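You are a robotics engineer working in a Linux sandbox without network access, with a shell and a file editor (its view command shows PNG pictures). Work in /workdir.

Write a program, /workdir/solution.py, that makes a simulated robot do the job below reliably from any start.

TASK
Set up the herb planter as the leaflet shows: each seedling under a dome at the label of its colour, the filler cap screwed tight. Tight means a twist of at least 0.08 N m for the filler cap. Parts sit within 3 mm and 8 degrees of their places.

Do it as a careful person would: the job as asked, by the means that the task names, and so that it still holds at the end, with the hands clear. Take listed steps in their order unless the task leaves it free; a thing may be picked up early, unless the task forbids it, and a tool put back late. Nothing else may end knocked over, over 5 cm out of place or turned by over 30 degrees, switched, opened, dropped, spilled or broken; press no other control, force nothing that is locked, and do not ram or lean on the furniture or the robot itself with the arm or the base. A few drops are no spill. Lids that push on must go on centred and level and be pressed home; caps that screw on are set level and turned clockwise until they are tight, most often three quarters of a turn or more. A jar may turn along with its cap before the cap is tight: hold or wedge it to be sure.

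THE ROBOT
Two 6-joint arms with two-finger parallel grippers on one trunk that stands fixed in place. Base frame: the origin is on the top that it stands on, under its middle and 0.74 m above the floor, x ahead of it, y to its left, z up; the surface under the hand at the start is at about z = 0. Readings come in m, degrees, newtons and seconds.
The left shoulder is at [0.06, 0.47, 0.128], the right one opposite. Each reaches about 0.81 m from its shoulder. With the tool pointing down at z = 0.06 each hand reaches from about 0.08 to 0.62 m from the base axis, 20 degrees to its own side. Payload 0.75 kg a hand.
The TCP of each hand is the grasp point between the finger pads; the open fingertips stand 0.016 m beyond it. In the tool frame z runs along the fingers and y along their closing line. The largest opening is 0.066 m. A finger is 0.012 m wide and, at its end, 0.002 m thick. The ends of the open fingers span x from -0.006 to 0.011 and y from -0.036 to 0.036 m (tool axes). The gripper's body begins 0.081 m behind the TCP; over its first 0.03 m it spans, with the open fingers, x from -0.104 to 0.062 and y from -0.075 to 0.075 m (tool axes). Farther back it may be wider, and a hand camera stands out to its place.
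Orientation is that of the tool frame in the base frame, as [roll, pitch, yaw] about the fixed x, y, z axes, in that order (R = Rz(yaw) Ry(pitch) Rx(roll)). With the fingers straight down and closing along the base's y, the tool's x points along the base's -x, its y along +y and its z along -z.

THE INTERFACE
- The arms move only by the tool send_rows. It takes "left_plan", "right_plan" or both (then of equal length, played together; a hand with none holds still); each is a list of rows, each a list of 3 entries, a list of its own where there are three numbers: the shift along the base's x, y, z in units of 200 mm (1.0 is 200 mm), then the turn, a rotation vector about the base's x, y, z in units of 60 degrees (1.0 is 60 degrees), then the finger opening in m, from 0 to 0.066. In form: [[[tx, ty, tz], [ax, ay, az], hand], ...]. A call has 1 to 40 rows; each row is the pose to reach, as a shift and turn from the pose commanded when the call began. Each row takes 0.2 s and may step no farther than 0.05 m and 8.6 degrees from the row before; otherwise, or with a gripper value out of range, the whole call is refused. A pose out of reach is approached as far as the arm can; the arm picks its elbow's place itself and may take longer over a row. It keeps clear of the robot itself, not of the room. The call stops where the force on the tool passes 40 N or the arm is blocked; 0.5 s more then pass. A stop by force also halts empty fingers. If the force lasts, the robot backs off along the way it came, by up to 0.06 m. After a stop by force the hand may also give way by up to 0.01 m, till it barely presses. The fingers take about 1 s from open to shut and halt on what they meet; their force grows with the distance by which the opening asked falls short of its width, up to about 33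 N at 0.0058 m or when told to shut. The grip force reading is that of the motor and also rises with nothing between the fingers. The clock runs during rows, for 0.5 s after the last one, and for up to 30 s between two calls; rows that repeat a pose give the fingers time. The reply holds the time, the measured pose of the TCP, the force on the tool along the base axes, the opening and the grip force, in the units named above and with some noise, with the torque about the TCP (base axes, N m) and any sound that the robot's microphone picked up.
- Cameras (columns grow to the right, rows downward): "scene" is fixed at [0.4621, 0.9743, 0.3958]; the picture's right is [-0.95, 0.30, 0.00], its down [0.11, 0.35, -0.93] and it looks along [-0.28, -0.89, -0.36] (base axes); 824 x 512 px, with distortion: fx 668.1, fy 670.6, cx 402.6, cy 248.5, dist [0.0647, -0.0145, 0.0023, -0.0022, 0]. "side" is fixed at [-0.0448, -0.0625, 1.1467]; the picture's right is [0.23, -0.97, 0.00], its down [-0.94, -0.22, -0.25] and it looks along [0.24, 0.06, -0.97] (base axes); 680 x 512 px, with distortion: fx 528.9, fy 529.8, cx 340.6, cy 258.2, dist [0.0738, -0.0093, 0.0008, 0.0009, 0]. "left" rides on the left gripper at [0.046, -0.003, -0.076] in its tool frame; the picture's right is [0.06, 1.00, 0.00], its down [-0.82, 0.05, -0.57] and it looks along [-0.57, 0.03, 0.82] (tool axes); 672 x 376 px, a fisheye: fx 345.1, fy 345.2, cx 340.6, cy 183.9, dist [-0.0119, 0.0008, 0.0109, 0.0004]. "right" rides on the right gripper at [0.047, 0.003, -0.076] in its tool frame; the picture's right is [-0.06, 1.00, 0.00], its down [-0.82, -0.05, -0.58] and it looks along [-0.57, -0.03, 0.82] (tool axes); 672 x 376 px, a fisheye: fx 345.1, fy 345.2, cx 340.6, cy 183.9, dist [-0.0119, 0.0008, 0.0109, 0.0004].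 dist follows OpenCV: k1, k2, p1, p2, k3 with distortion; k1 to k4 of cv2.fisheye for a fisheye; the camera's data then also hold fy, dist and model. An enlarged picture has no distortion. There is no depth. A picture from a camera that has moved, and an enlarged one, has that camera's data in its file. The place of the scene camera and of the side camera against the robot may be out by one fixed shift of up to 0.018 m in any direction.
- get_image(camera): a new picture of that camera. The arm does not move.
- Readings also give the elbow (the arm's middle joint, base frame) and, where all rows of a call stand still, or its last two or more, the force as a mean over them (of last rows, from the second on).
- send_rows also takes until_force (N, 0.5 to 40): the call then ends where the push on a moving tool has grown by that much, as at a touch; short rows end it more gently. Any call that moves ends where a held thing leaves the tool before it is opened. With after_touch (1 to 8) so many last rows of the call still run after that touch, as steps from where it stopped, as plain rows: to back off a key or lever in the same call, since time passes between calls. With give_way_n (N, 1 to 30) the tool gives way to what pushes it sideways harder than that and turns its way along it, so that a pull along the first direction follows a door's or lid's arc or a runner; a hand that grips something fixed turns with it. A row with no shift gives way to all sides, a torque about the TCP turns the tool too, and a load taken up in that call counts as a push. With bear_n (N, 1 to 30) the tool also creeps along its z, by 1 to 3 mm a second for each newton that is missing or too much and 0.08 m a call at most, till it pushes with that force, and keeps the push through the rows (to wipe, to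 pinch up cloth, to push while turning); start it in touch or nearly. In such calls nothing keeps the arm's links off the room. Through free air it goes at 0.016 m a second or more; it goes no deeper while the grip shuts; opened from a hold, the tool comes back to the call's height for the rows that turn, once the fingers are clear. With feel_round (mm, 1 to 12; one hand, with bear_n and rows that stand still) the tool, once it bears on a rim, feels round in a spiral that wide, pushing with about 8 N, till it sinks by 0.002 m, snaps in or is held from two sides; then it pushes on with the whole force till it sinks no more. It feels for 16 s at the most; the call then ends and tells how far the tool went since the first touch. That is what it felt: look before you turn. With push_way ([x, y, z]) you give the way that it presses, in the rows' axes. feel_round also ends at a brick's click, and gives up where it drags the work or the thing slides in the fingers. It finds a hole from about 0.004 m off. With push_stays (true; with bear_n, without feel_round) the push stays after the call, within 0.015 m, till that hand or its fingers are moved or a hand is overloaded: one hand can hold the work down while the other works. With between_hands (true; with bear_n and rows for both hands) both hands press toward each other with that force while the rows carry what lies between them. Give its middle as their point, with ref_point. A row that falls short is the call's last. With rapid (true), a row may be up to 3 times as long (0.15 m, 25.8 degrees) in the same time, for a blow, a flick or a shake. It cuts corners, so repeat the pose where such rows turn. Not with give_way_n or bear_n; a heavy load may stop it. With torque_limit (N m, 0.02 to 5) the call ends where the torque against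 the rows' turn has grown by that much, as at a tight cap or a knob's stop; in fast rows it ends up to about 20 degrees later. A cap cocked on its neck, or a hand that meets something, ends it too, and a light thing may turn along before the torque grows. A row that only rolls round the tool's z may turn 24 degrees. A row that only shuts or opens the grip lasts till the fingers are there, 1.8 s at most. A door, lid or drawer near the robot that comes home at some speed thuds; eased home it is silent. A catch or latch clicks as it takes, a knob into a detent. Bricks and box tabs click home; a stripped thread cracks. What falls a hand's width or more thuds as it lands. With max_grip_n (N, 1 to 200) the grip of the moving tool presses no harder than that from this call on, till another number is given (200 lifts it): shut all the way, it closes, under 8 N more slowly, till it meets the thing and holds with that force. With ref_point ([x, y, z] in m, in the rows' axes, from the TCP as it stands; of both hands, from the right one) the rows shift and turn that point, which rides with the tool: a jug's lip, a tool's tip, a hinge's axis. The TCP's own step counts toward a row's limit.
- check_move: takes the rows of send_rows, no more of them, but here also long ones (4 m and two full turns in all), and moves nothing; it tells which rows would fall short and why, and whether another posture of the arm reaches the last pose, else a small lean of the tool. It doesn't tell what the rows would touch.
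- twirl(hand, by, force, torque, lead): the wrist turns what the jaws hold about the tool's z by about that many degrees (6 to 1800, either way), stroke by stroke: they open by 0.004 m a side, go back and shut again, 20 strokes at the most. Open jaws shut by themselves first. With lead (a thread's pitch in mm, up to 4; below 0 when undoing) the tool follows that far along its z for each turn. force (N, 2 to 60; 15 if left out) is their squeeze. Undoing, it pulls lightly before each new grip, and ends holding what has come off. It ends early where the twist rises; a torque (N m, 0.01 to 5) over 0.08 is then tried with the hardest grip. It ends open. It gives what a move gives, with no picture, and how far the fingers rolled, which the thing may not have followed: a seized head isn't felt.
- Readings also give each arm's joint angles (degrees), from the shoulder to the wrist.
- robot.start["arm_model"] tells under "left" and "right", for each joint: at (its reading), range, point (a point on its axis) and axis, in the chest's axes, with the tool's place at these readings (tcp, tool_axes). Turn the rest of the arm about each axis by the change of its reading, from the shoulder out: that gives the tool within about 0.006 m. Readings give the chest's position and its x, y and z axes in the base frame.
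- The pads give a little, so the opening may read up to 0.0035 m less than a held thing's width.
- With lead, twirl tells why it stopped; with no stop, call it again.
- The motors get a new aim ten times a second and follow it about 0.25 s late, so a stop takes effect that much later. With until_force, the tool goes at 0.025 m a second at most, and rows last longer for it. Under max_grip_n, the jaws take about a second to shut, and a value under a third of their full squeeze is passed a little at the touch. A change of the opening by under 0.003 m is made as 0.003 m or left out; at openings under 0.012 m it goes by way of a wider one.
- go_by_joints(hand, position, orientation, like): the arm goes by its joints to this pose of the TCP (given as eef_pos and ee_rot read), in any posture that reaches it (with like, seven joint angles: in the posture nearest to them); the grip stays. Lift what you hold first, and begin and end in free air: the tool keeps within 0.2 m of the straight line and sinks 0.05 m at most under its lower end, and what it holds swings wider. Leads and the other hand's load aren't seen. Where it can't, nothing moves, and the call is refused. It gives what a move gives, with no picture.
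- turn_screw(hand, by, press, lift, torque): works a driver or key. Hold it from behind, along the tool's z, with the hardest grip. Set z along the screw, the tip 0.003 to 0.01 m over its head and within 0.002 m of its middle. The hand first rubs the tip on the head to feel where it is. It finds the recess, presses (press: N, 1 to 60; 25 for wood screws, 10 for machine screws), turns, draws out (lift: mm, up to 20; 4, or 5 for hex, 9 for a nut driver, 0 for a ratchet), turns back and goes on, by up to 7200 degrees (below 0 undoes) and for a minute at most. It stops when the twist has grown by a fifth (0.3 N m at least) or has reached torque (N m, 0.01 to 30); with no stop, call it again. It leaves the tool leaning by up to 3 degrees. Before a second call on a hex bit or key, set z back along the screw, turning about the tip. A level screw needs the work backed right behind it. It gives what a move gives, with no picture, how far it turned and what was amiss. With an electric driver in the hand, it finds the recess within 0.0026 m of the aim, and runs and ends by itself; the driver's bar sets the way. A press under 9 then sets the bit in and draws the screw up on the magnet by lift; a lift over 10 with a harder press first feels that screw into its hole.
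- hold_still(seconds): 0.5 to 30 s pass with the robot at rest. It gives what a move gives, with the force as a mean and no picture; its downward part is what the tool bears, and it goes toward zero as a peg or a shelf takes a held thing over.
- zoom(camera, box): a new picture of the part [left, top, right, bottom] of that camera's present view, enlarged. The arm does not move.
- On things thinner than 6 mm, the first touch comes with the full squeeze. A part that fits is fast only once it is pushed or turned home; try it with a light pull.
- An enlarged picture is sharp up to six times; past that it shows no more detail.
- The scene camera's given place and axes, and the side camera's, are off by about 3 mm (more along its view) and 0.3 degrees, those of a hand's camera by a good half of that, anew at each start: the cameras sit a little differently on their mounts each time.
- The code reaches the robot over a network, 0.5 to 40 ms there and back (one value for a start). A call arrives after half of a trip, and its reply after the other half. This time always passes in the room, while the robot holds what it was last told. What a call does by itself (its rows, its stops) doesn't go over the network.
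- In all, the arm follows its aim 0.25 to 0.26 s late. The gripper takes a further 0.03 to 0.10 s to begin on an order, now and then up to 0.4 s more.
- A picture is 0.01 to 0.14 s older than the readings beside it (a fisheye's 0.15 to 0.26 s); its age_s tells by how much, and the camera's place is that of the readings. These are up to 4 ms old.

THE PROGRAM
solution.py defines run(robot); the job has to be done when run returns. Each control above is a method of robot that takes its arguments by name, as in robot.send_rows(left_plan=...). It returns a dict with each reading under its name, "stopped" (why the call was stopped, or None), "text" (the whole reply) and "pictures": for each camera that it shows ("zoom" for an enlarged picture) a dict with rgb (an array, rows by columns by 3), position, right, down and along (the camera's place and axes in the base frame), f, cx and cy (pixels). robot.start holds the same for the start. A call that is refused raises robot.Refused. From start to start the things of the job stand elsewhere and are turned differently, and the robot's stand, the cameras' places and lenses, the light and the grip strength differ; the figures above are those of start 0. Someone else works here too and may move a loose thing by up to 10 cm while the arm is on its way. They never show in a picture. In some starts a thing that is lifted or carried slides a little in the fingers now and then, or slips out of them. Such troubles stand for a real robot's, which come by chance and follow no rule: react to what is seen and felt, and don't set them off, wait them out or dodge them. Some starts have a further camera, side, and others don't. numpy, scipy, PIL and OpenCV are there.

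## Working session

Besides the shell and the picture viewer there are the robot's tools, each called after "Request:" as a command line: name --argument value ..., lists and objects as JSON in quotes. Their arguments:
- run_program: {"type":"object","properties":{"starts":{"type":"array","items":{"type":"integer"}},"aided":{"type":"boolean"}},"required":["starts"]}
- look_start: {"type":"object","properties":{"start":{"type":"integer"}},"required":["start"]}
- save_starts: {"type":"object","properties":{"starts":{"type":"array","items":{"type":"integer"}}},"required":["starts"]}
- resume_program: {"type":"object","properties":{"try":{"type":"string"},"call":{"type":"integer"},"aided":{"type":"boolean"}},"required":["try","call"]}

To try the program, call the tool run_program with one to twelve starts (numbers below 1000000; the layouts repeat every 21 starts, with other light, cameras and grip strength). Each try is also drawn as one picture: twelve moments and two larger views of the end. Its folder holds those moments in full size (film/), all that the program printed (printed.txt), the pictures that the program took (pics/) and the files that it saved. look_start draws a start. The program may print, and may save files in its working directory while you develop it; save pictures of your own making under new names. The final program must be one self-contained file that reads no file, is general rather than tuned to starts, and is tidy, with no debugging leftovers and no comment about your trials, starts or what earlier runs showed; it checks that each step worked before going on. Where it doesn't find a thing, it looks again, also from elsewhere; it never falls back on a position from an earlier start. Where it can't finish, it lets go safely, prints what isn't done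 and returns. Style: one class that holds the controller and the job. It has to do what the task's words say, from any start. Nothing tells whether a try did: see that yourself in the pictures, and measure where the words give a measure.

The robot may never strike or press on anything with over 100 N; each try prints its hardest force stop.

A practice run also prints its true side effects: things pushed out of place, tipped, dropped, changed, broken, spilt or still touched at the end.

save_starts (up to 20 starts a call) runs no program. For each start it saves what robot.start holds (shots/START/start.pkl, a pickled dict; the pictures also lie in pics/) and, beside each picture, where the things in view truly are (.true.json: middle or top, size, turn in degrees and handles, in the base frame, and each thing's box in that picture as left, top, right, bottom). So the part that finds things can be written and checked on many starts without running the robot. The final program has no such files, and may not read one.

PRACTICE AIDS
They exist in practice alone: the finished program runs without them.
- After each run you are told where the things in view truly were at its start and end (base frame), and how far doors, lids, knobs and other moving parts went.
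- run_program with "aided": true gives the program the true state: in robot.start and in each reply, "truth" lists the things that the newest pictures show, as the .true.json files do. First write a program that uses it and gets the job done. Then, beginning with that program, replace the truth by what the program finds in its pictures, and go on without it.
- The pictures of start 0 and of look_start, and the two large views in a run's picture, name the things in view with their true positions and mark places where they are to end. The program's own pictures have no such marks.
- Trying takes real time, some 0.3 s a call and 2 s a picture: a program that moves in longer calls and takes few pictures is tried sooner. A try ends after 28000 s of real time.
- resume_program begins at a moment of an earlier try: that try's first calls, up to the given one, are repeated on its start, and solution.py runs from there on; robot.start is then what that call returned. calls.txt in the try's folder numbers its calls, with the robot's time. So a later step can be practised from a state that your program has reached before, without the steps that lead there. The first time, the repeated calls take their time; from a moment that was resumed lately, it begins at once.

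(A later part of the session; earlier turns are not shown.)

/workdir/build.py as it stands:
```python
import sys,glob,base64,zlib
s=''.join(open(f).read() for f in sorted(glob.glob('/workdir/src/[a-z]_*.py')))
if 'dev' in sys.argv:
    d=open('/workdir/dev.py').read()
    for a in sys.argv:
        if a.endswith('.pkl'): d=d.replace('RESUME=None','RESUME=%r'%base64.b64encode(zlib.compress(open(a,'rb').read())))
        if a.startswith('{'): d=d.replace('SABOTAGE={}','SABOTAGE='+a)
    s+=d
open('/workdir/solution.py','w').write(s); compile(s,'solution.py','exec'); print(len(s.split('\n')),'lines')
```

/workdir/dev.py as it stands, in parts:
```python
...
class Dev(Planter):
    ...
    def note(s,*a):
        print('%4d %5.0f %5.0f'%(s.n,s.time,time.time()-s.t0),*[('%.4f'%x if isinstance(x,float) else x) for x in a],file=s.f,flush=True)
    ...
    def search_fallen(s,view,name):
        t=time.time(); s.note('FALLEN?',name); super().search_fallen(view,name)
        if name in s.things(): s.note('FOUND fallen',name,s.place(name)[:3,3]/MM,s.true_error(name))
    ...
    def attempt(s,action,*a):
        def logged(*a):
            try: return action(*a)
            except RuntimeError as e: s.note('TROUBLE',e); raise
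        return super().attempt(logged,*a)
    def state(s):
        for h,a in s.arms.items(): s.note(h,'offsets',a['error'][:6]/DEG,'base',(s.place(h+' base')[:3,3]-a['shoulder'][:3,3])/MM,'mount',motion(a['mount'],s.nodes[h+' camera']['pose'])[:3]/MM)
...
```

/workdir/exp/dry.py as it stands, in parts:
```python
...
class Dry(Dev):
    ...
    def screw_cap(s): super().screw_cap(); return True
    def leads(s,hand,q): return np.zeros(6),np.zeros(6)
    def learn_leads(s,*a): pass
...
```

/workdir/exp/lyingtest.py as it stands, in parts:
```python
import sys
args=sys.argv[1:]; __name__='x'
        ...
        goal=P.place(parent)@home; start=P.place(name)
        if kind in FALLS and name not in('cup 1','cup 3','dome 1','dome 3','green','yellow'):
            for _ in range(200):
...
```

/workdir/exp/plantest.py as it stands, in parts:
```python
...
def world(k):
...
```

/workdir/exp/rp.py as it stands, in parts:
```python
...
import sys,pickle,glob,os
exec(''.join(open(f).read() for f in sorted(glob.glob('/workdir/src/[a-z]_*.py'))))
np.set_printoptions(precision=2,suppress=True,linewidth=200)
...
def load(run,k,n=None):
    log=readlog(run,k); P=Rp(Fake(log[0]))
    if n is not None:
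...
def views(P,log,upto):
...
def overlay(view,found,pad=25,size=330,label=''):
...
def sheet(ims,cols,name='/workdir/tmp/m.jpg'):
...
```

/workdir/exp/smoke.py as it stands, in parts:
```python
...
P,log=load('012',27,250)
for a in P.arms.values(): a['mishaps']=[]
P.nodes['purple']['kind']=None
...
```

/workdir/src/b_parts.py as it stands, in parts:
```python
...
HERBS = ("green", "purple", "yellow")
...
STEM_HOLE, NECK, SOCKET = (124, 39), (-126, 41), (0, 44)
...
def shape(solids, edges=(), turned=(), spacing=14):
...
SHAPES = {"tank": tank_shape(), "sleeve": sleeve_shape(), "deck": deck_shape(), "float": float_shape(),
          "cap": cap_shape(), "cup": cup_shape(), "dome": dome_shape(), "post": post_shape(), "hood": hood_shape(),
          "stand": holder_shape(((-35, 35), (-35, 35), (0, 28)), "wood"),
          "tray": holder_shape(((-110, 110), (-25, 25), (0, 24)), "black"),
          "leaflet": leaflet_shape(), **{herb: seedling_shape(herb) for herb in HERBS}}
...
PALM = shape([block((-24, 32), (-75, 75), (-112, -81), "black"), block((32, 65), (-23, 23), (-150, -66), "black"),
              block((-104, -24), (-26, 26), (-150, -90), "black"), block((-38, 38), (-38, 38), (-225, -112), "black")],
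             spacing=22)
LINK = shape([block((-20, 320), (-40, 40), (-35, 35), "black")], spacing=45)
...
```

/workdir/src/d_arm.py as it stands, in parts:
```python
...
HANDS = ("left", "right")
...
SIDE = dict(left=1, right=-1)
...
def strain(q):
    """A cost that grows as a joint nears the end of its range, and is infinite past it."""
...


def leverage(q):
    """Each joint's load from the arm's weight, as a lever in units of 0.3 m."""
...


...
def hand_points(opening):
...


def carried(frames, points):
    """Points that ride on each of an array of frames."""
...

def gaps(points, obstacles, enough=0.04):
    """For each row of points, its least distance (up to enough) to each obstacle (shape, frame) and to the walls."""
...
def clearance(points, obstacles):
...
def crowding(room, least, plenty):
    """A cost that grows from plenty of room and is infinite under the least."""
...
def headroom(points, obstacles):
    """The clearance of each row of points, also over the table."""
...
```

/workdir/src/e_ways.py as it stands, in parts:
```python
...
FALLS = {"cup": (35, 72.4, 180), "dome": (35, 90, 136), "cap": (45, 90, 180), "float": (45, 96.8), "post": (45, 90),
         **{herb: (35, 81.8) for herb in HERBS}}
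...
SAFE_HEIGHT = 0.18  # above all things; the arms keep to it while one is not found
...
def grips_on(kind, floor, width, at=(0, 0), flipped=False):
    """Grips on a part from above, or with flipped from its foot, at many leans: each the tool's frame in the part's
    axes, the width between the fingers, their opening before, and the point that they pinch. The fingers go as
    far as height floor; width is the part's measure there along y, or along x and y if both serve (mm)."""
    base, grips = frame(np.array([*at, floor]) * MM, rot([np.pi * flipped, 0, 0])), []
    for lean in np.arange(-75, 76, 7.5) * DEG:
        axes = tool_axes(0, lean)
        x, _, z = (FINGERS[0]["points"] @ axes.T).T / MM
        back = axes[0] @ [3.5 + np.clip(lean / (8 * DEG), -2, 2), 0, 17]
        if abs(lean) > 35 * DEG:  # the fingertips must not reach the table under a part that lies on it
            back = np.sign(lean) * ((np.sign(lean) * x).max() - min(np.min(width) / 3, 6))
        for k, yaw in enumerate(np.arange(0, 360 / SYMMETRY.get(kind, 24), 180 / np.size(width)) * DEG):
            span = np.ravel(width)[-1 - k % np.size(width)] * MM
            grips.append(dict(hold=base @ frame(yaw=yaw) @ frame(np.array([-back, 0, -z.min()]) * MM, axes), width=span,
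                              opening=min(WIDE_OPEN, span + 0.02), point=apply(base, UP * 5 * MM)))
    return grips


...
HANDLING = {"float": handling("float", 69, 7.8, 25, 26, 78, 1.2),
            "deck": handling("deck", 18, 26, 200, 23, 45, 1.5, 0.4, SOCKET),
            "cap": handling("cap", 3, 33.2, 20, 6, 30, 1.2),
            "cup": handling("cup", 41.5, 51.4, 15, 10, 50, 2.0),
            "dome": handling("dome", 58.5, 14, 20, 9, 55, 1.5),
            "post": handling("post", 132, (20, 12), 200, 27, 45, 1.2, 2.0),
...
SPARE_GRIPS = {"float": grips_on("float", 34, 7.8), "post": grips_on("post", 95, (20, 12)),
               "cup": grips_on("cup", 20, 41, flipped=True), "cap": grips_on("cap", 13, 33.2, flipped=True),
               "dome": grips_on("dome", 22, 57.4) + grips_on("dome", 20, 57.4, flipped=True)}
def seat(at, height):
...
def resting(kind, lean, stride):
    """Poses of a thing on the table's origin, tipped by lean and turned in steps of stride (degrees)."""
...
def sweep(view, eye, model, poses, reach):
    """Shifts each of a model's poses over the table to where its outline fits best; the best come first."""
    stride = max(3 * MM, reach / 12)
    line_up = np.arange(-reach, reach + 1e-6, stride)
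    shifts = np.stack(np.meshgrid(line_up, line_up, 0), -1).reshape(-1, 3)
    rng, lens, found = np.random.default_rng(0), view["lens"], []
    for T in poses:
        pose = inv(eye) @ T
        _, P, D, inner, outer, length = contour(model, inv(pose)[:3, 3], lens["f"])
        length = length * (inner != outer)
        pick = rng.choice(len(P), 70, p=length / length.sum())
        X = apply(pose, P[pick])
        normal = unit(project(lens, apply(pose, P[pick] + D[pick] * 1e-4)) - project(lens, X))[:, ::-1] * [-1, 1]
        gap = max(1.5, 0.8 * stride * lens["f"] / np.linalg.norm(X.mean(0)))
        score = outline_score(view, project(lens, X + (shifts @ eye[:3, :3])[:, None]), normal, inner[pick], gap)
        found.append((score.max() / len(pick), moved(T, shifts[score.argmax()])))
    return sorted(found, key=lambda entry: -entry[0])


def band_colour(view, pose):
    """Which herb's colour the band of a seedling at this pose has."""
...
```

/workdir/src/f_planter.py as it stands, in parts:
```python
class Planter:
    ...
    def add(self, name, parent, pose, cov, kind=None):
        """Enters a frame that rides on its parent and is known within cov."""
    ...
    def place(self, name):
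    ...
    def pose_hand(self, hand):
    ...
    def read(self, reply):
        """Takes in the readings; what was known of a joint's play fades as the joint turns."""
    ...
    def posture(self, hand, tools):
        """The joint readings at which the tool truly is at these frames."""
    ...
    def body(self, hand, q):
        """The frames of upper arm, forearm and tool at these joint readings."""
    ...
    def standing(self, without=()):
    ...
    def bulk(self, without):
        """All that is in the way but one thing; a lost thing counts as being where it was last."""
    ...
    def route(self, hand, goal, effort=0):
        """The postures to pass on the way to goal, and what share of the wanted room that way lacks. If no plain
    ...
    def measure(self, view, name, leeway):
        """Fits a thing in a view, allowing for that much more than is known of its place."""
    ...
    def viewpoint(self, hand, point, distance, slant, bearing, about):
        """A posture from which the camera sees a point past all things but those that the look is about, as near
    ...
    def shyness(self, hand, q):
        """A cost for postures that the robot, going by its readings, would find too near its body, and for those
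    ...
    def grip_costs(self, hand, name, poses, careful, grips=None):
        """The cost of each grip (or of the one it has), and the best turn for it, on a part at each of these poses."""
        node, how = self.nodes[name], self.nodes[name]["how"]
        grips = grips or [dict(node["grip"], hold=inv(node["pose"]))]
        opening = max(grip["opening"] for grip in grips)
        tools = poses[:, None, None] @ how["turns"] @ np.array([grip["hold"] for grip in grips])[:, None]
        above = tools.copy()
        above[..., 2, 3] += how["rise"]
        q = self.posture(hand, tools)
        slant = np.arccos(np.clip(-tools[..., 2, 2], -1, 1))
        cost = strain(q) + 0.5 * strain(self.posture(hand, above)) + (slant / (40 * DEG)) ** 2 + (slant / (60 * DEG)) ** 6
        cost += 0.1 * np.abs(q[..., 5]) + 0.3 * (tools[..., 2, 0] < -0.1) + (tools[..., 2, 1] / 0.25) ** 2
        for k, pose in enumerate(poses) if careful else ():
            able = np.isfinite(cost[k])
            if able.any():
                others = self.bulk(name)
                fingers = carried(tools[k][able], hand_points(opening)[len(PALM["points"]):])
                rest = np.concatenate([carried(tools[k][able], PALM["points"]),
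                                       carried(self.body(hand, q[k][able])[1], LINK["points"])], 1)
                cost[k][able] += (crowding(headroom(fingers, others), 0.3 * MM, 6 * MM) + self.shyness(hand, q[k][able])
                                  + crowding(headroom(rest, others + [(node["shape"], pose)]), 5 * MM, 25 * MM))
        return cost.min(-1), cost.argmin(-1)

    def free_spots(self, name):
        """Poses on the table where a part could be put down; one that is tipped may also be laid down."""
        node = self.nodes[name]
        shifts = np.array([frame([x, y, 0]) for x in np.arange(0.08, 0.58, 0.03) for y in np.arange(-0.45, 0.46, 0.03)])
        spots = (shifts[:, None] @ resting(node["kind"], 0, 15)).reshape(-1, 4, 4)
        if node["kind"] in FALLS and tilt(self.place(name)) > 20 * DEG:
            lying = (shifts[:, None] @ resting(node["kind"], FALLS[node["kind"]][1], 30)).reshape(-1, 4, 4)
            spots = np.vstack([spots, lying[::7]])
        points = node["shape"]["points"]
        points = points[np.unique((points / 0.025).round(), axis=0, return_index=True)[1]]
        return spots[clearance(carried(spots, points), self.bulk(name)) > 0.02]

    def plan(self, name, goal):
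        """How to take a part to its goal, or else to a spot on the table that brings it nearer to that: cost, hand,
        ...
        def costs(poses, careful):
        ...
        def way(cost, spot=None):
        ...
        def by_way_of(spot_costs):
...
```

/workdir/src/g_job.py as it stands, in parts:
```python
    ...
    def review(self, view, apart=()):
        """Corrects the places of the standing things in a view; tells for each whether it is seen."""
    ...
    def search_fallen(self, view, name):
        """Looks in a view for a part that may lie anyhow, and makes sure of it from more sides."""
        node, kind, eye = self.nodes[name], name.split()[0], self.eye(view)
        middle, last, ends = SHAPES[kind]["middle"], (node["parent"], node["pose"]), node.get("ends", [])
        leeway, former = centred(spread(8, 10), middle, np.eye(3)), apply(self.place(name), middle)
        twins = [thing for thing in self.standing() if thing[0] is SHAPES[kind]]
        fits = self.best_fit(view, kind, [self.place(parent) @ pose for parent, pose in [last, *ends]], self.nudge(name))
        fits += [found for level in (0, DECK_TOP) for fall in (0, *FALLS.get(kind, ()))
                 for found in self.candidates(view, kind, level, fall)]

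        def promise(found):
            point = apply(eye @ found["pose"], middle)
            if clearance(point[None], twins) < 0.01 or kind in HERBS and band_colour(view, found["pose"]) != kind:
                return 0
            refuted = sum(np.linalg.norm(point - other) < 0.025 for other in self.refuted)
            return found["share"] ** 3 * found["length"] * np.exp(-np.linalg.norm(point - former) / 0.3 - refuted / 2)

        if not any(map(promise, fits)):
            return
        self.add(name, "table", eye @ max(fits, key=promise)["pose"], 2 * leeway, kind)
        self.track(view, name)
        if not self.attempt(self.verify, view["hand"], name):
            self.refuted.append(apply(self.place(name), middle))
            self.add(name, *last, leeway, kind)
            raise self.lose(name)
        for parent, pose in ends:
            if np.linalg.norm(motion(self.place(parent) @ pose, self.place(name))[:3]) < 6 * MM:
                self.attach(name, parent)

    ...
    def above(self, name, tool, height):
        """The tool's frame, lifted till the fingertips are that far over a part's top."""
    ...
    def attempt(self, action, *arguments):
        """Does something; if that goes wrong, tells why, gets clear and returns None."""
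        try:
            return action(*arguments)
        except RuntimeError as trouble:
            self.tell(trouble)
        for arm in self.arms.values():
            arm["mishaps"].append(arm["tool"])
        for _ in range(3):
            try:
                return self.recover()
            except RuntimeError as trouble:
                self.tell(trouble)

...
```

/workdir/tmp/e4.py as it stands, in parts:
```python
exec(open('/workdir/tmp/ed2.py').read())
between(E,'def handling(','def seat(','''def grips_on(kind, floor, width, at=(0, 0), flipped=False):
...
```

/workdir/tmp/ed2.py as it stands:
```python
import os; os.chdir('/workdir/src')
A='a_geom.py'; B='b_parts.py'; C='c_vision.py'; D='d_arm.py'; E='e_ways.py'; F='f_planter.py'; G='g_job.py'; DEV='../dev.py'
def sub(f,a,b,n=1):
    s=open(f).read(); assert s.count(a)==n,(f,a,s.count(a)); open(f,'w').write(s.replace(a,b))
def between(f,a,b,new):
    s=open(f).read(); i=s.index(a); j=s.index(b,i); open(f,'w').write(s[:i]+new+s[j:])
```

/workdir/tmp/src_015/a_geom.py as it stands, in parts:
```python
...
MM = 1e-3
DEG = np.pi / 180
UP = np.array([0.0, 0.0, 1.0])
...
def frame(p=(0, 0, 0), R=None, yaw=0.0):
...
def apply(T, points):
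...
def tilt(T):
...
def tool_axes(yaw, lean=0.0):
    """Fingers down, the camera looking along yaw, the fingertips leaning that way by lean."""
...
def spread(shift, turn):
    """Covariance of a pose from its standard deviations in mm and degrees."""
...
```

```bash
cd /workdir && cat > tmp/t1.py <<'EOF'
__name__='x'
exec(open('/workdir/exp/plantest.py').read())
rng=np.random.default_rng(1)
for k in (3,4,2,7,12):
  P=world(k); name=kind='float'; goal=P.place('tank')@seat(STEM_HOLE,8); start=P.place(name)
  for rep in range(3):
    for _ in range(200):
        p=start[:3,3]+(goal-start)[:3,3]*rng.uniform(0,.5)+rng.standard_normal(3)*.04; p[2]=0
        T=frame(p,yaw=rng.uniform(0,7))@resting(kind,FALLS[kind][-1],360)[0]
        if clearance(apply(T,SHAPES[kind]['points']),P.bulk(name))>.003: break
    P.add(name,'table',T,spread(1,1),kind); g=HANDLING['float']['grips']+SPARE_GRIPS['float']
    rough,careful=[np.array([P.grip_costs(h,name,T[None],c,g)[0][0] for h in HANDS]) for c in (False,True)]
    pts=apply(T,SHAPES[kind]['points']); gp=gaps(pts,P.bulk(name),.2); names=[n for n,v in P.nodes.items() if v['shape'] and n!=name]+['mast','base','base','wall']
    print(k,p.round(2),'axis %.0f'%(np.arctan2(T[1,2],T[0,2])/DEG),'finite rough',np.isfinite(rough).sum(),'careful',np.isfinite(careful).sum(),[(names[j],round(gp[j]/MM)) for j in np.argsort(gp)[:2]])
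EOF
python3 tmp/t1.py
```

```text
3 [ 0.39 -0.25  0.  ] axis -79 finite rough 42 careful 4 [('cap', 29), ('tank', 37)]
3 [ 0.41 -0.29  0.  ] axis 32 finite rough 7 careful 1 [('deck', 36), ('leaflet', 44)]
3 [ 0.41 -0.28  0.  ] axis 15 finite rough 10 careful 5 [('leaflet', 44), ('cap', 49)]
4 [ 0.31 -0.16  0.  ] axis -64 finite rough 42 careful 7 [('deck', 4), ('tank', 22)]
4 [ 0.32 -0.24  0.  ] axis -61 finite rough 42 careful 2 [('deck', 14), ('dome 2', 16)]
4 [ 0.44 -0.31  0.  ] axis 156 finite rough 42 careful 7 [('dome 2', 38), ('deck', 54)]
2 [ 0.4  -0.23  0.  ] axis -65 finite rough 42 careful 18 [('cap', 27), ('deck', 35)]
2 [ 0.44 -0.24  0.  ] axis -121 finite rough 34 careful 2 [('deck', 50), ('cap', 50)]
2 [ 0.42 -0.26  0.  ] axis -13 finite rough 22 careful 12 [('cap', 53), ('deck', 63)]
7 [ 0.29 -0.4   0.  ] axis 99 finite rough 42 careful 3 [('dome 2', 34), ('tank', 68)]
7 [ 0.33 -0.4   0.  ] axis -115 finite rough 42 careful 0 [('dome 2', 25), ('post', 44)]
7 [ 0.31 -0.4   0.  ] axis -64 finite rough 41 careful 0 [('post', 17), ('dome 2', 37)]
12 [ 0.36 -0.26  0.  ] axis -95 finite rough 42 careful 0 [('dome 2', 8), ('tank', 50)]
12 [ 0.35 -0.27  0.  ] axis 37 finite rough 11 careful 4 [('deck', 9), ('dome 2', 38)]
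12 [ 0.32 -0.24  0.  ] axis 8 finite rough 22 careful 13 [('tank', 12), ('deck', 15)]
```

```bash
cd /workdir && cat > tmp/e5.py <<'EOF'
exec(open('/workdir/tmp/ed2.py').read())
between(F,'''        above = tools.copy()''','''    def free_spots''','''        costs, palm = np.full(tools.shape[:3], np.inf), tools[..., 2, :3] @ PALM["corners"].T + tools[..., 2, 3:]
        able = np.nonzero((palm.min(-1) > 5 * MM) & (np.abs(tools[..., 2, 1]) < 0.45))
        tools = tools[able]
        q, slant = self.posture(hand, tools), np.arccos(np.clip(-tools[:, 2, 2], -1, 1))
        cost = (strain(q) + 0.5 * strain(self.posture(hand, frame(UP * how["rise"]) @ tools)) + 0.1 * np.abs(q[:, 5])
                + (slant / (40 * DEG)) ** 2 + (slant / (60 * DEG)) ** 6
                + 0.3 * (tools[:, 2, 0] < -0.1) + (tools[:, 2, 1] / 0.25) ** 2)
        for k, pose in enumerate(poses) if careful else ():
            some, others = (able[0] == k) & np.isfinite(cost), self.bulk(name)
            if some.any():
                fingers = carried(tools[some], hand_points(opening)[len(PALM["points"]):])
                rest = np.hstack([carried(tools[some], PALM["points"]), carried(self.body(hand, q[some])[1], LINK["points"])])
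                cost[some] += (crowding(headroom(fingers, others), 0.3 * MM, 6 * MM) + self.shyness(hand, q[some])
                               + crowding(headroom(rest, others + [(node["shape"], pose)]), 5 * MM, 25 * MM))
        costs[able] = cost
        return costs.min(-1), costs.argmin(-1)

''')
sub(E,'np.arange(-75, 76, 7.5)','np.arange(-90, 91, 7.5)')
EOF
python3 tmp/e5.py; sed -i "s/if kind in FALLS and name not in(/if kind in os.environ.get('K',' '.join(FALLS)).split() and name not in(/; s/^import sys/import sys,os/" exp/lyingtest.py; (K="float post" timeout 500 python3 exp/lyingtest.py 0 3 4 7 1 5 > tmp/l1.txt 2>&1 &  K="float post dome" timeout 500 python3 exp/lyingtest.py 2 9 14 12 > tmp/l2.txt 2>&1; wait); cat tmp/l1.txt tmp/l2.txt
```

```text
0 float 5.2 52 | post 5.5U>0.1 0 19s
3 float 7.4L>4.6 52 | post 4.2 -52 27s
4 float 4.8 -52 | post 4.3 -52 18s
7 float inf 90 | post 7.3L>4.0 45 96s
1 float inf 90 | post 4.9 52 80s
5 float 6.8L>4.6 52 | post 5.2L>3.5 -52 32s
2 float inf 90 | dome 6.6L>3.4 -45 | post 4.0 -52 93s
9 float 6.8L>4.6 52 | dome 6.3L>3.5 45 | post 4.0 45 51s
14 float 5.2 52 | dome 7.2L>3.5 -45 | post 5.3 -60 35s
12 float 5.0 -52 | dome 6.0L>3.3 -45 | post 4.1 45 43s
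```

```bash
cd /workdir && cat > tmp/t1.py <<'EOF'
__name__='x'
exec(open('/workdir/exp/plantest.py').read())
rng=np.random.default_rng(1)
for k in (2,):
    P=world(k); name=kind='float'; goal=P.place('tank')@seat(STEM_HOLE,4); start=P.place(name)
    for _ in range(200):
        p=start[:3,3]+(goal-start)[:3,3]*rng.uniform(0,.5)+rng.standard_normal(3)*.04; p[2]=0
        T=frame(p,yaw=rng.uniform(0,7))@resting(kind,FALLS[kind][-1],360)[-rng.integers(2)]
        if clearance(apply(T,SHAPES[kind]['points']),P.bulk(name))>.003: break
    P.add(name,'table',T,spread(1,1),kind); g=HANDLING['float']['grips']+SPARE_GRIPS['float']
    orig=P.grip_costs; n=[0]
    def gc(hand,name,poses,careful,grips):
        r=orig(hand,name,poses,careful,grips)
        if careful and hand=='right':
            n[0]+=1
            if n[0]<4 or n[0]%15==0: print(poses[0][:2,3],round(tilt(poses[0])/DEG),[(j,round(float(x),1)) for j,x in enumerate(r[0][0]) if np.isfinite(x)][:14])
        return r
    P.grip_costs=gc; t=time.time(); print(P.plan(name,goal)['cost'],time.time()-t)
EOF
python3 tmp/t1.py
```

```text
[ 0.46 -0.23] 97 []
[ 0.08 -0.33] 0 [(3, 5.0), (4, 3.3), (5, 2.2), (6, 1.5), (7, 0.9), (8, 0.6), (9, 0.3), (10, 0.2), (11, 0.1), (12, 0.2), (13, 0.7), (14, 0.8), (15, 0.9), (16, 1.1)]
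[ 0.08 -0.3 ] 0 [(3, 5.0), (4, 3.3), (5, 2.2), (6, 1.5), (7, 1.0), (8, 0.6), (9, 0.3), (10, 0.1), (11, 0.0), (12, 0.1), (13, 0.6), (14, 0.7), (15, 0.9), (16, 1.1)]
[0.08 0.06] 0 [(3, 5.5), (4, 3.9), (5, 2.4), (6, 1.6), (7, 1.1), (8, 0.7), (9, 0.5), (10, 0.4), (11, 0.4), (12, 0.5), (13, 0.5), (14, 0.6), (15, 0.8), (16, 1.0)]
[ 0.14 -0.27] 0 [(3, 5.1), (4, 3.3), (5, 2.2), (6, 1.5), (7, 1.0), (8, 0.6), (9, 0.3), (10, 0.1), (11, 0.0), (12, 0.0), (13, 0.4), (14, 0.6), (15, 0.8), (16, 1.1)]
[ 0.2  -0.45] 0 [(3, 5.0), (4, 3.3), (5, 2.2), (6, 1.5), (7, 1.0), (8, 0.6), (9, 0.3), (10, 0.2), (11, 0.1), (12, 0.2), (13, 0.7), (14, 0.8), (15, 0.9), (16, 1.1)]
[ 0.23 -0.33] 0 [(3, 5.2), (4, 3.3), (5, 2.2), (6, 1.5), (7, 0.9), (8, 0.6), (9, 0.3), (10, 0.1), (11, 0.0), (12, 0.0), (13, 0.4), (14, 0.6), (15, 0.8), (16, 1.1)]
inf 44.594258308410645
```

```bash
cd /workdir && cat > tmp/e6.py <<'EOF'
exec(open('/workdir/tmp/ed2.py').read())
between(F,'''            for k in np.argsort(hopes)[:60]:''','''        return best
''','''            order = np.argsort(hopes)
            for k in (*order[:45], *order[spots[order, 2, 2] < 0.99][:25]):
                if hopes[k] < best["cost"] - 0.3:
                    option = way(by_way_of(costs(spots[k:k + 1], True)[0, 0]), spots[k])
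                    best = option if option["cost"] < best["cost"] else best
''')
EOF
python3 tmp/e6.py; tail -22 src/f_planter.py | head -0; cat > exp/fallen.py <<'EOF'
# fallen.py RUN START NAME from to : offline fallen search on recorded wide views
exec(open('/workdir/exp/rp.py').read())
import time
run,k,name,a,b=sys.argv[1:6]; a,b=int(a),int(b); kind=name.split()[0]
word={'dome':'dome','cup':'planting cup','post':'lamp post','float':'float','cap':'cap'}.get(kind,'seedling')
P,log=load(run,k,a); P.refuted=[]
for x in P.arms.values(): x['mishaps']=[]; x['holds']=None
for n,v in P.nodes.items(): v['how']=HANDLING.get(n.split()[0])
def stop(*a,**k): raise StopIteration
P.inspect=stop; ims=[]; last=None
if len(sys.argv)>6: last=frame(np.array(eval(sys.argv[6]))*MM)
P.nodes[name].update(kind=None); pose=P.nodes[name]['pose'] if last is None else last
for n,v in views(P,log,b):
    if n<a or v['blur']>1: continue
    P.nodes[name].update(kind=None,pose=pose,parent='table'); P.review(v); t=time.time()
    tr=[(u['centre'],u['tilt']) for u in P.truth or [] if word in u['name'] and u['tilt']>9]
    try: P.search_fallen(v,name); print(n,'none',tr,'%.0fs'%(time.time()-t))
    except StopIteration:
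        T=P.place(name); f=P.measure(v,name,spread(.4,.3)); print(n,apply(T,SHAPES[kind]['middle']).round(3)/MM,'tilt %.0f'%(tilt(T)/DEG),f and 'sh %.2f len %d'%(f['share'],f['length']),tr,'%.0fs'%(time.time()-t))
        if f: ims.append(overlay(v,f,label=str(n),size=250))
if ims: sheet(ims,min(6,len(ims)),'/workdir/tmp/m_%s.jpg'%k)
EOF
(timeout 500 python3 exp/fallen.py 015 43 "dome 1" 371 402 "[243,59,78]" > tmp/l1.txt 2>&1 & (timeout 250 python3 exp/fallen.py 015 51 "cup 1" 186 204 "[194,249,0]";  timeout 250 python3 exp/fallen.py 015 49 "post" 9999 9999) > tmp/l2.txt 2>&1; wait); cat tmp/l1.txt tmp/l2.txt; W=1500 python3 exp/ev.py 015 58 49 56 | grep -oE "(== [0-9]+|[0-9]+ (DROPPED|FOUND fallen|FAILED) (dome|post)[^|]*)" | tr '\n' '|'
```

```text
375 [206. 179.  97.] tilt 88 sh 0.65 len 25 [([0.351, 0.053, 0.029], 136)] 26s
377 [256.  50. 101.] tilt 76 sh 0.55 len 23 [([0.351, 0.053, 0.029], 136)] 29s
380 none [([0.351, 0.053, 0.029], 136)] 18s
382 none [([0.351, 0.053, 0.029], 136)] 19s
384 [182. 119. 104.] tilt 135 sh 0.32 len 11 [([0.351, 0.053, 0.029], 136)] 19s
386 none [([0.351, 0.053, 0.029], 136)] 18s
389 [596. 215. 111.] tilt 93 sh 0.69 len 18 [([0.351, 0.053, 0.029], 136)] 14s
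391 none [([0.351, 0.053, 0.029], 136)] 17s
394 [309.  20. 114.] tilt 96 sh 0.69 len 23 [([0.351, 0.053, 0.029], 136)] 15s
396 none [([0.351, 0.053, 0.029], 136)] 13s
400 none [([0.351, 0.053, 0.029], 136)] 19s
402 [345.  58.  20.] tilt 132 sh 0.83 len 41 [([0.351, 0.053, 0.029], 136)] 22s
188 [186. 410.  26.] tilt 180 sh 0.89 len 27 [] 5s
190 [187. 409.  26.] tilt 179 sh 0.93 len 46 [] 6s
193 [187. 410.  26.] tilt 180 sh 0.91 len 42 [] 6s
200 [187. 410.  24.] tilt 180 sh 0.93 len 121 [] 9s
202 [186. 411.  25.] tilt 180 sh 0.92 len 46 [] 8s
204 [186. 410.  25.] tilt 180 sh 0.92 len 44 [] 7s
== 58|396 DROPPED dome 1 [342 -385 102] |421 FAILED dome [0.419, -0.387, 0.029] 137 |433 DROPPED dome 2 [234 -270 93] |442 FOUND fallen dome 2 [216 -298 0] err [12 4 -0] tilt 0.2/0 |== 49|507 DROPPED post [371 -508 96] |517 FOUND fallen post [774 -547 19] err [455 -47 48] tilt 50.6/101 |530 FOUND fallen post [742 -473 64] err [459 35 118] tilt 18.2/101 |530 FAILED post [0.259, -0.515, 0.022] 101 |== 56|366 DROPPED dome 1 [254 -292 86] |375 FOUND fallen dome 1 [11 -299 30] err [-0 -5 1] tilt 90.1/90 |450 DROPPED post [395 -420 77] |459 FOUND fallen post [532 -422 18] err [-1 -5 8] tilt 89.7/90 |486 FAILED post [0.455, -0.399, 0.01] 90 |
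```

```bash
cd /workdir && (timeout 500 python3 exp/fallen.py 015 58 "dome 1" 397 412 "[342,-385,0]" > tmp/l1.txt 2>&1 & (timeout 250 python3 exp/fallen.py 015 49 "post" 508 522 "[371,-508,0]";  timeout 250 python3 exp/fallen.py 015 56 "post" 451 460 "[395,-420,0]") > tmp/l2.txt 2>&1; wait); cat tmp/l1.txt tmp/l2.txt; python3 - <<'EOF'
import cv2,numpy as np,os
ims=[cv2.imread(f'/workdir/tmp/m_{k}.jpg') for k in (58,49,56) if os.path.exists(f'/workdir/tmp/m_{k}.jpg')]
w=max(i.shape[1] for i in ims); cv2.imwrite('/workdir/tmp/m.jpg',np.vstack([np.pad(i[:250],((0,0),(0,w-i.shape[1]),(0,0))) for i in ims]))
EOF
```

```text
399 [ 434. -381.   27.] tilt 136 sh 0.93 len 37 [([0.419, -0.387, 0.029], 137)] 26s
401 [ 546. -180.  108.] tilt 92 sh 0.78 len 58 [([0.419, -0.387, 0.029], 137)] 28s
404 [ 584. -253.   47.] tilt 65 sh 0.76 len 35 [([0.419, -0.387, 0.029], 137)] 29s
406 [ 592. -171.   29.] tilt 88 sh 0.69 len 56 [([0.419, -0.387, 0.029], 137)] 25s
<string>:903: RuntimeWarning: invalid value encountered in divide
510 [ 699. -465.   58.] tilt 60 sh 0.76 len 26 [([0.259, -0.515, 0.022], 101)] 21s
Traceback (most recent call last):
  File "/workdir/exp/fallen.py", line 17, in <module>
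    try: P.search_fallen(v,name); print(n,'none',tr,'%.0fs'%(time.time()-t))
         ~~~~~~~~~~~~~~~^^^^^^^^
  File "<string>", line 1535, in search_fallen
  File "<string>", line 1504, in candidates
  File "<string>", line 903, in sweep
  File "numpy/random/_generator.pyx", line 890, in numpy.random._generator.Generator.choice
ValueError: Probabilities contain NaN
453 [ 457. -396.   13.] tilt 89 sh 0.91 len 52 [([0.458, -0.391, 0.01], 90)] 24s
455 [ 459. -394.    7.] tilt 99 sh 0.83 len 56 [([0.458, -0.391, 0.01], 90)] 26s
458 [ 456. -388.    7.] tilt 98 sh 0.79 len 64 [([0.458, -0.391, 0.01], 90)] 21s
```

View /workdir/tmp/m.jpg

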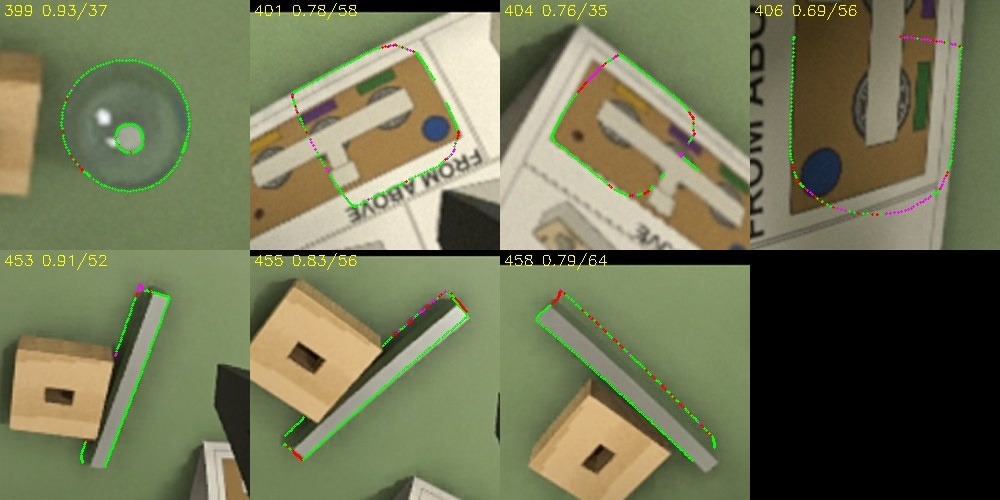

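```bash
cd /workdir && cat > tmp/e7.py <<'EOF'
exec(open('/workdir/tmp/ed2.py').read())
sub(E,'''        length = length * (inner != outer)
''','''        length = length * (inner != outer)
        if not length.any():
            continue
''')
sub(G,'''        twins = [thing for thing in self.standing() if thing[0] is SHAPES[kind]]
''','''        barred = [thing for thing in self.standing() if thing[0] is SHAPES[kind] or thing[0] is SHAPES["leaflet"]]
''')
sub(G,'''            point = apply(eye @ found["pose"], middle)
            if clearance(point[None], twins) < 0.01 or kind in HERBS and band_colour(view, found["pose"]) != kind:
                return 0
''','''            point, skin = apply(eye @ found["pose"], middle), apply(eye @ found["pose"], SHAPES[kind]["points"])
            afloat = headroom(skin, self.standing(["leaflet"])) > 0.015
            if afloat or clearance(point[None], barred) < 0.01 or kind in HERBS and band_colour(view, found["pose"]) != kind:
                return 0
''')
sub(G,'except RuntimeError as trouble:','except (RuntimeError, ValueError) as trouble:',2)
sub(DEV,'''            except RuntimeError as e: s.note('TROUBLE',e); raise''','''            except RuntimeError as e: s.note('TROUBLE',e); raise
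            except ValueError: s.note('TROUBLE BUG',traceback.format_exc()[-700:].replace('\\n',' | ')); raise''')
sub('../exp/smoke.py',"for a in P.arms.values(): a['mishaps']=[]","P.refuted=[]\nfor a in P.arms.values(): a['mishaps']=[]")
EOF
python3 tmp/e7.py; python3 build.py dev; (python3 exp/smoke.py > tmp/l1.txt 2>&1 & python3 exp/dry.py 3 > tmp/l2.txt 2>&1; wait); cat tmp/l1.txt tmp/l2.txt; grep -E "TROUB|FAILED|PLAN" tmp/dev.txt | cut -c1-150
```

```text
2197 lines
missing ['leaflet', 'sleeve', 'post'] 37s
251 [419.85 574.17  19.65] 81.70481095033843 100.25161353905493 [([0.417, 0.578, 0.019], 82)] 4.8s
253 [419.78 573.61  19.54] 81.46900660687561 100.54068623588762 [([0.417, 0.578, 0.019], 82)] 3.3s
255 [420.85 573.6   19.96] 82.76583945857709 99.83739055235034 [([0.417, 0.578, 0.019], 82)] 4.8s
the float cannot be lined up with its seat
Not done: float, deck, cap, cup 1, cup 2, cup 3, green, purple, yellow, dome 1, dome 2, dome 3, post, hood
calls 336 real 21
  61     0     6 PLAN float right lean 0 w 8 z 74 cost 0.1 None
  82     0     7 TROUBLE the float cannot be lined up with its seat
 100     0     8 TROUBLE the float cannot be lined up with its seat
 119     0     9 TROUBLE the float cannot be lined up with its seat
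 138     0    10 TROUBLE the float cannot be lined up with its seat
 158     0    11 TROUBLE the float cannot be lined up with its seat
 172     0    13 PLAN float right lean 0 w 8 z 74 cost 0.6 None
 193     0    14 TROUBLE the float cannot be lined up with its seat
 211     0    14 TROUBLE the float cannot be lined up with its seat
 229     0    15 TROUBLE the float cannot be lined up with its seat
 247     0    16 TROUBLE the float cannot be lined up with its seat
 262     0    18 PLAN float right lean 0 w 8 z 74 cost 1.2 None
 283     0    19 TROUBLE the float cannot be lined up with its seat
 302     0    19 TROUBLE the float cannot be lined up with its seat
 321     0    20 TROUBLE the float cannot be lined up with its seat
 323     0    20 FAILED float [-120.59  -39.01   77.99] [-155.88   89.99   -0.02] {'name': 'level float', 'centre': [0.435, -0.293, 0.045], 'size': [0
```

```bash
cd /workdir && sed -i 's/^    def leads(s,hand,q): return np.zeros(6),np.zeros(6)/&\n    def doubt(s,a,b): return 1e-4,0./' exp/dry.py && (sed 's#/workdir/src/#/workdir/tmp/src_015/#' exp/rp.py > tmp/rp_old.py; sed "s#exp/rp.py#tmp/rp_old.py#" exp/smoke.py | head -8 > tmp/smoke_old.py; python3 tmp/smoke_old.py > tmp/l1.txt 2>&1 & python3 exp/dry.py 3 > tmp/l2.txt 2>&1; wait); cat tmp/l1.txt tmp/l2.txt; grep -E "TROUB|FAILED|PLAN" tmp/dev.txt | cut -c1-150
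```

```text
missing ['leaflet', 'sleeve', 'post'] 43s
The planter is set up.
calls 410 real 40
  61     0     6 PLAN float right lean 0 w 8 z 74 cost 0.1 None
  81     0     7 PLAN deck right lean 22 w 26 z 23 cost 1.1 None
 101     0     8 PLAN cap right lean 15 w 33 z 8 cost 1.1 None
 142     0    10 PLAN cup 1 left lean 0 w 51 z 46 cost 0.0 None
 161     0    12 PLAN cup 2 left lean 15 w 51 z 46 cost 0.7 None
 180     0    14 PLAN cup 3 left lean 38 w 51 z 46 cost 2.2 None
 200     0    16 PLAN green left lean 0 w 38 z 51 cost 0.0 None
 219     0    18 PLAN purple left lean 15 w 38 z 51 cost 0.7 None
 239     0    22 PLAN yellow left lean 0 w 38 z 51 cost 1.6 ([0.17, -0.03], 0)
 258     0    24 PLAN yellow right lean 0 w 38 z 51 cost 0.0 None
 279     0    26 PLAN dome 1 right lean 15 w 14 z 64 cost 0.5 None
 298     0    27 PLAN dome 2 right lean 0 w 14 z 64 cost 0.0 None
 318     0    29 PLAN dome 3 right lean 7 w 14 z 64 cost 0.1 None
 338     0    31 PLAN post right lean 7 w 20 z 137 cost 0.5 None
 359     0    36 PLAN hood left lean 0 w 26 z 20 cost 2.5 ([0.14, -0.03], 0)
 379     0    38 PLAN hood right lean -15 w 26 z 20 cost 1.0 None
```

```bash
cd /workdir && cat > tmp/t1.py <<'EOF'
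__name__='x'
exec(open('/workdir/exp/plantest.py').read())
for k in map(int,sys.argv[1:]):
    P=world(k); out=[]
    for h in HANDS: P.arms[h]['q']=P.posture(h,frame([0.28,0.44*SIDE[h],0.3],tool_axes(0))); P.arms[h]['lever']=leverage(P.arms[h]['q']); P.pose_hand(h)
    for name in ('float','cap','cup 1','cup 3','green','dome 1','dome 2','post','hood','deck'):
        if name not in P.nodes: continue
        P.floor=0; w=P.plan(name,P.place(name)); h=w['hand']; arm=P.arms[h]; q0=arm['q']
        arm['q']=P.posture(h,P.above(name,P.place(name)@w['grip']['hold'],.005)); P.pose_hand(h); P.floor=SAFE_HEIGHT
        park=P.route(h,q0,120)[1]
        try: q=P.viewpoint(h,P.place(name)[:3,3]+UP*.03,.28,25*DEG,0.,[name]); v='%.1f'%P.route(h,q)[1]
        except RuntimeError: v='NONE'
        out.append('%s %.1f/%s'%(name,park,v)); arm['q']=q0; P.pose_hand(h)
    print(k,' | '.join(out),flush=True)
EOF
sed -i 's/\[a-f\]_/[a-g]_/' exp/plantest.py; (python3 tmp/t1.py 0 3 7 > tmp/l1.txt 2>&1 & python3 tmp/t1.py 12 15 9 > tmp/l2.txt 2>&1; wait); cat tmp/l1.txt tmp/l2.txt
```

```text
0 float -0.0/-0.2 | cap -0.0/-0.0 | cup 1 -0.4/-0.4 | cup 3 -0.4/-0.4 | green -0.1/-0.2 | dome 1 -0.1/-0.1 | dome 2 -0.0/-0.0 | post -0.1/-0.1 | hood -0.0/-0.0 | deck -0.0/-0.0
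3 float -0.2/-0.2 | cap 0.0/0.1 | cup 1 -0.1/-0.1 | cup 3 -0.4/-0.4 | green -0.0/-0.0 | dome 1 -0.0/-0.0 | dome 2 -0.0/-0.0 | post -0.1/-0.1 | hood -0.0/-0.2 | deck -0.0/-0.0
7 float -0.1/0.1 | cap 0.0/0.0 | cup 1 -0.1/-0.2 | cup 3 -0.2/-0.2 | green -0.2/-0.2 | dome 1 -0.0/-0.0 | dome 2 -0.0/-0.0 | post -0.2/-0.1 | hood -0.1/-0.1 | deck -0.0/-0.0
12 float -0.1/-0.1 | cap -0.0/-0.0 | cup 1 -0.4/-0.1 | cup 3 -0.1/-0.2 | green -0.0/-0.2 | dome 1 -0.0/-0.0 | dome 2 -0.0/-0.0 | post -0.0/-0.1 | hood -0.0/-0.0 | deck -0.0/-0.0
15 float -0.2/-0.2 | cap -0.0/-0.0 | cup 1 -0.1/-0.1 | cup 3 -0.4/-0.4 | green -0.1/-0.2 | dome 1 -0.0/-0.0 | dome 2 -0.0/-0.0 | post -0.1/-0.1 | hood -0.0/-0.0 | deck -0.0/0.0
9 float -0.2/-0.2 | cap -0.0/-0.0 | cup 1 -0.4/-0.4 | cup 3 -0.5/-0.5 | green -0.2/-0.2 | dome 1 -0.0/-0.0 | dome 2 -0.0/-0.0 | post -0.2/-0.1 | hood -0.0/-0.0 | deck -0.0/-0.0
```

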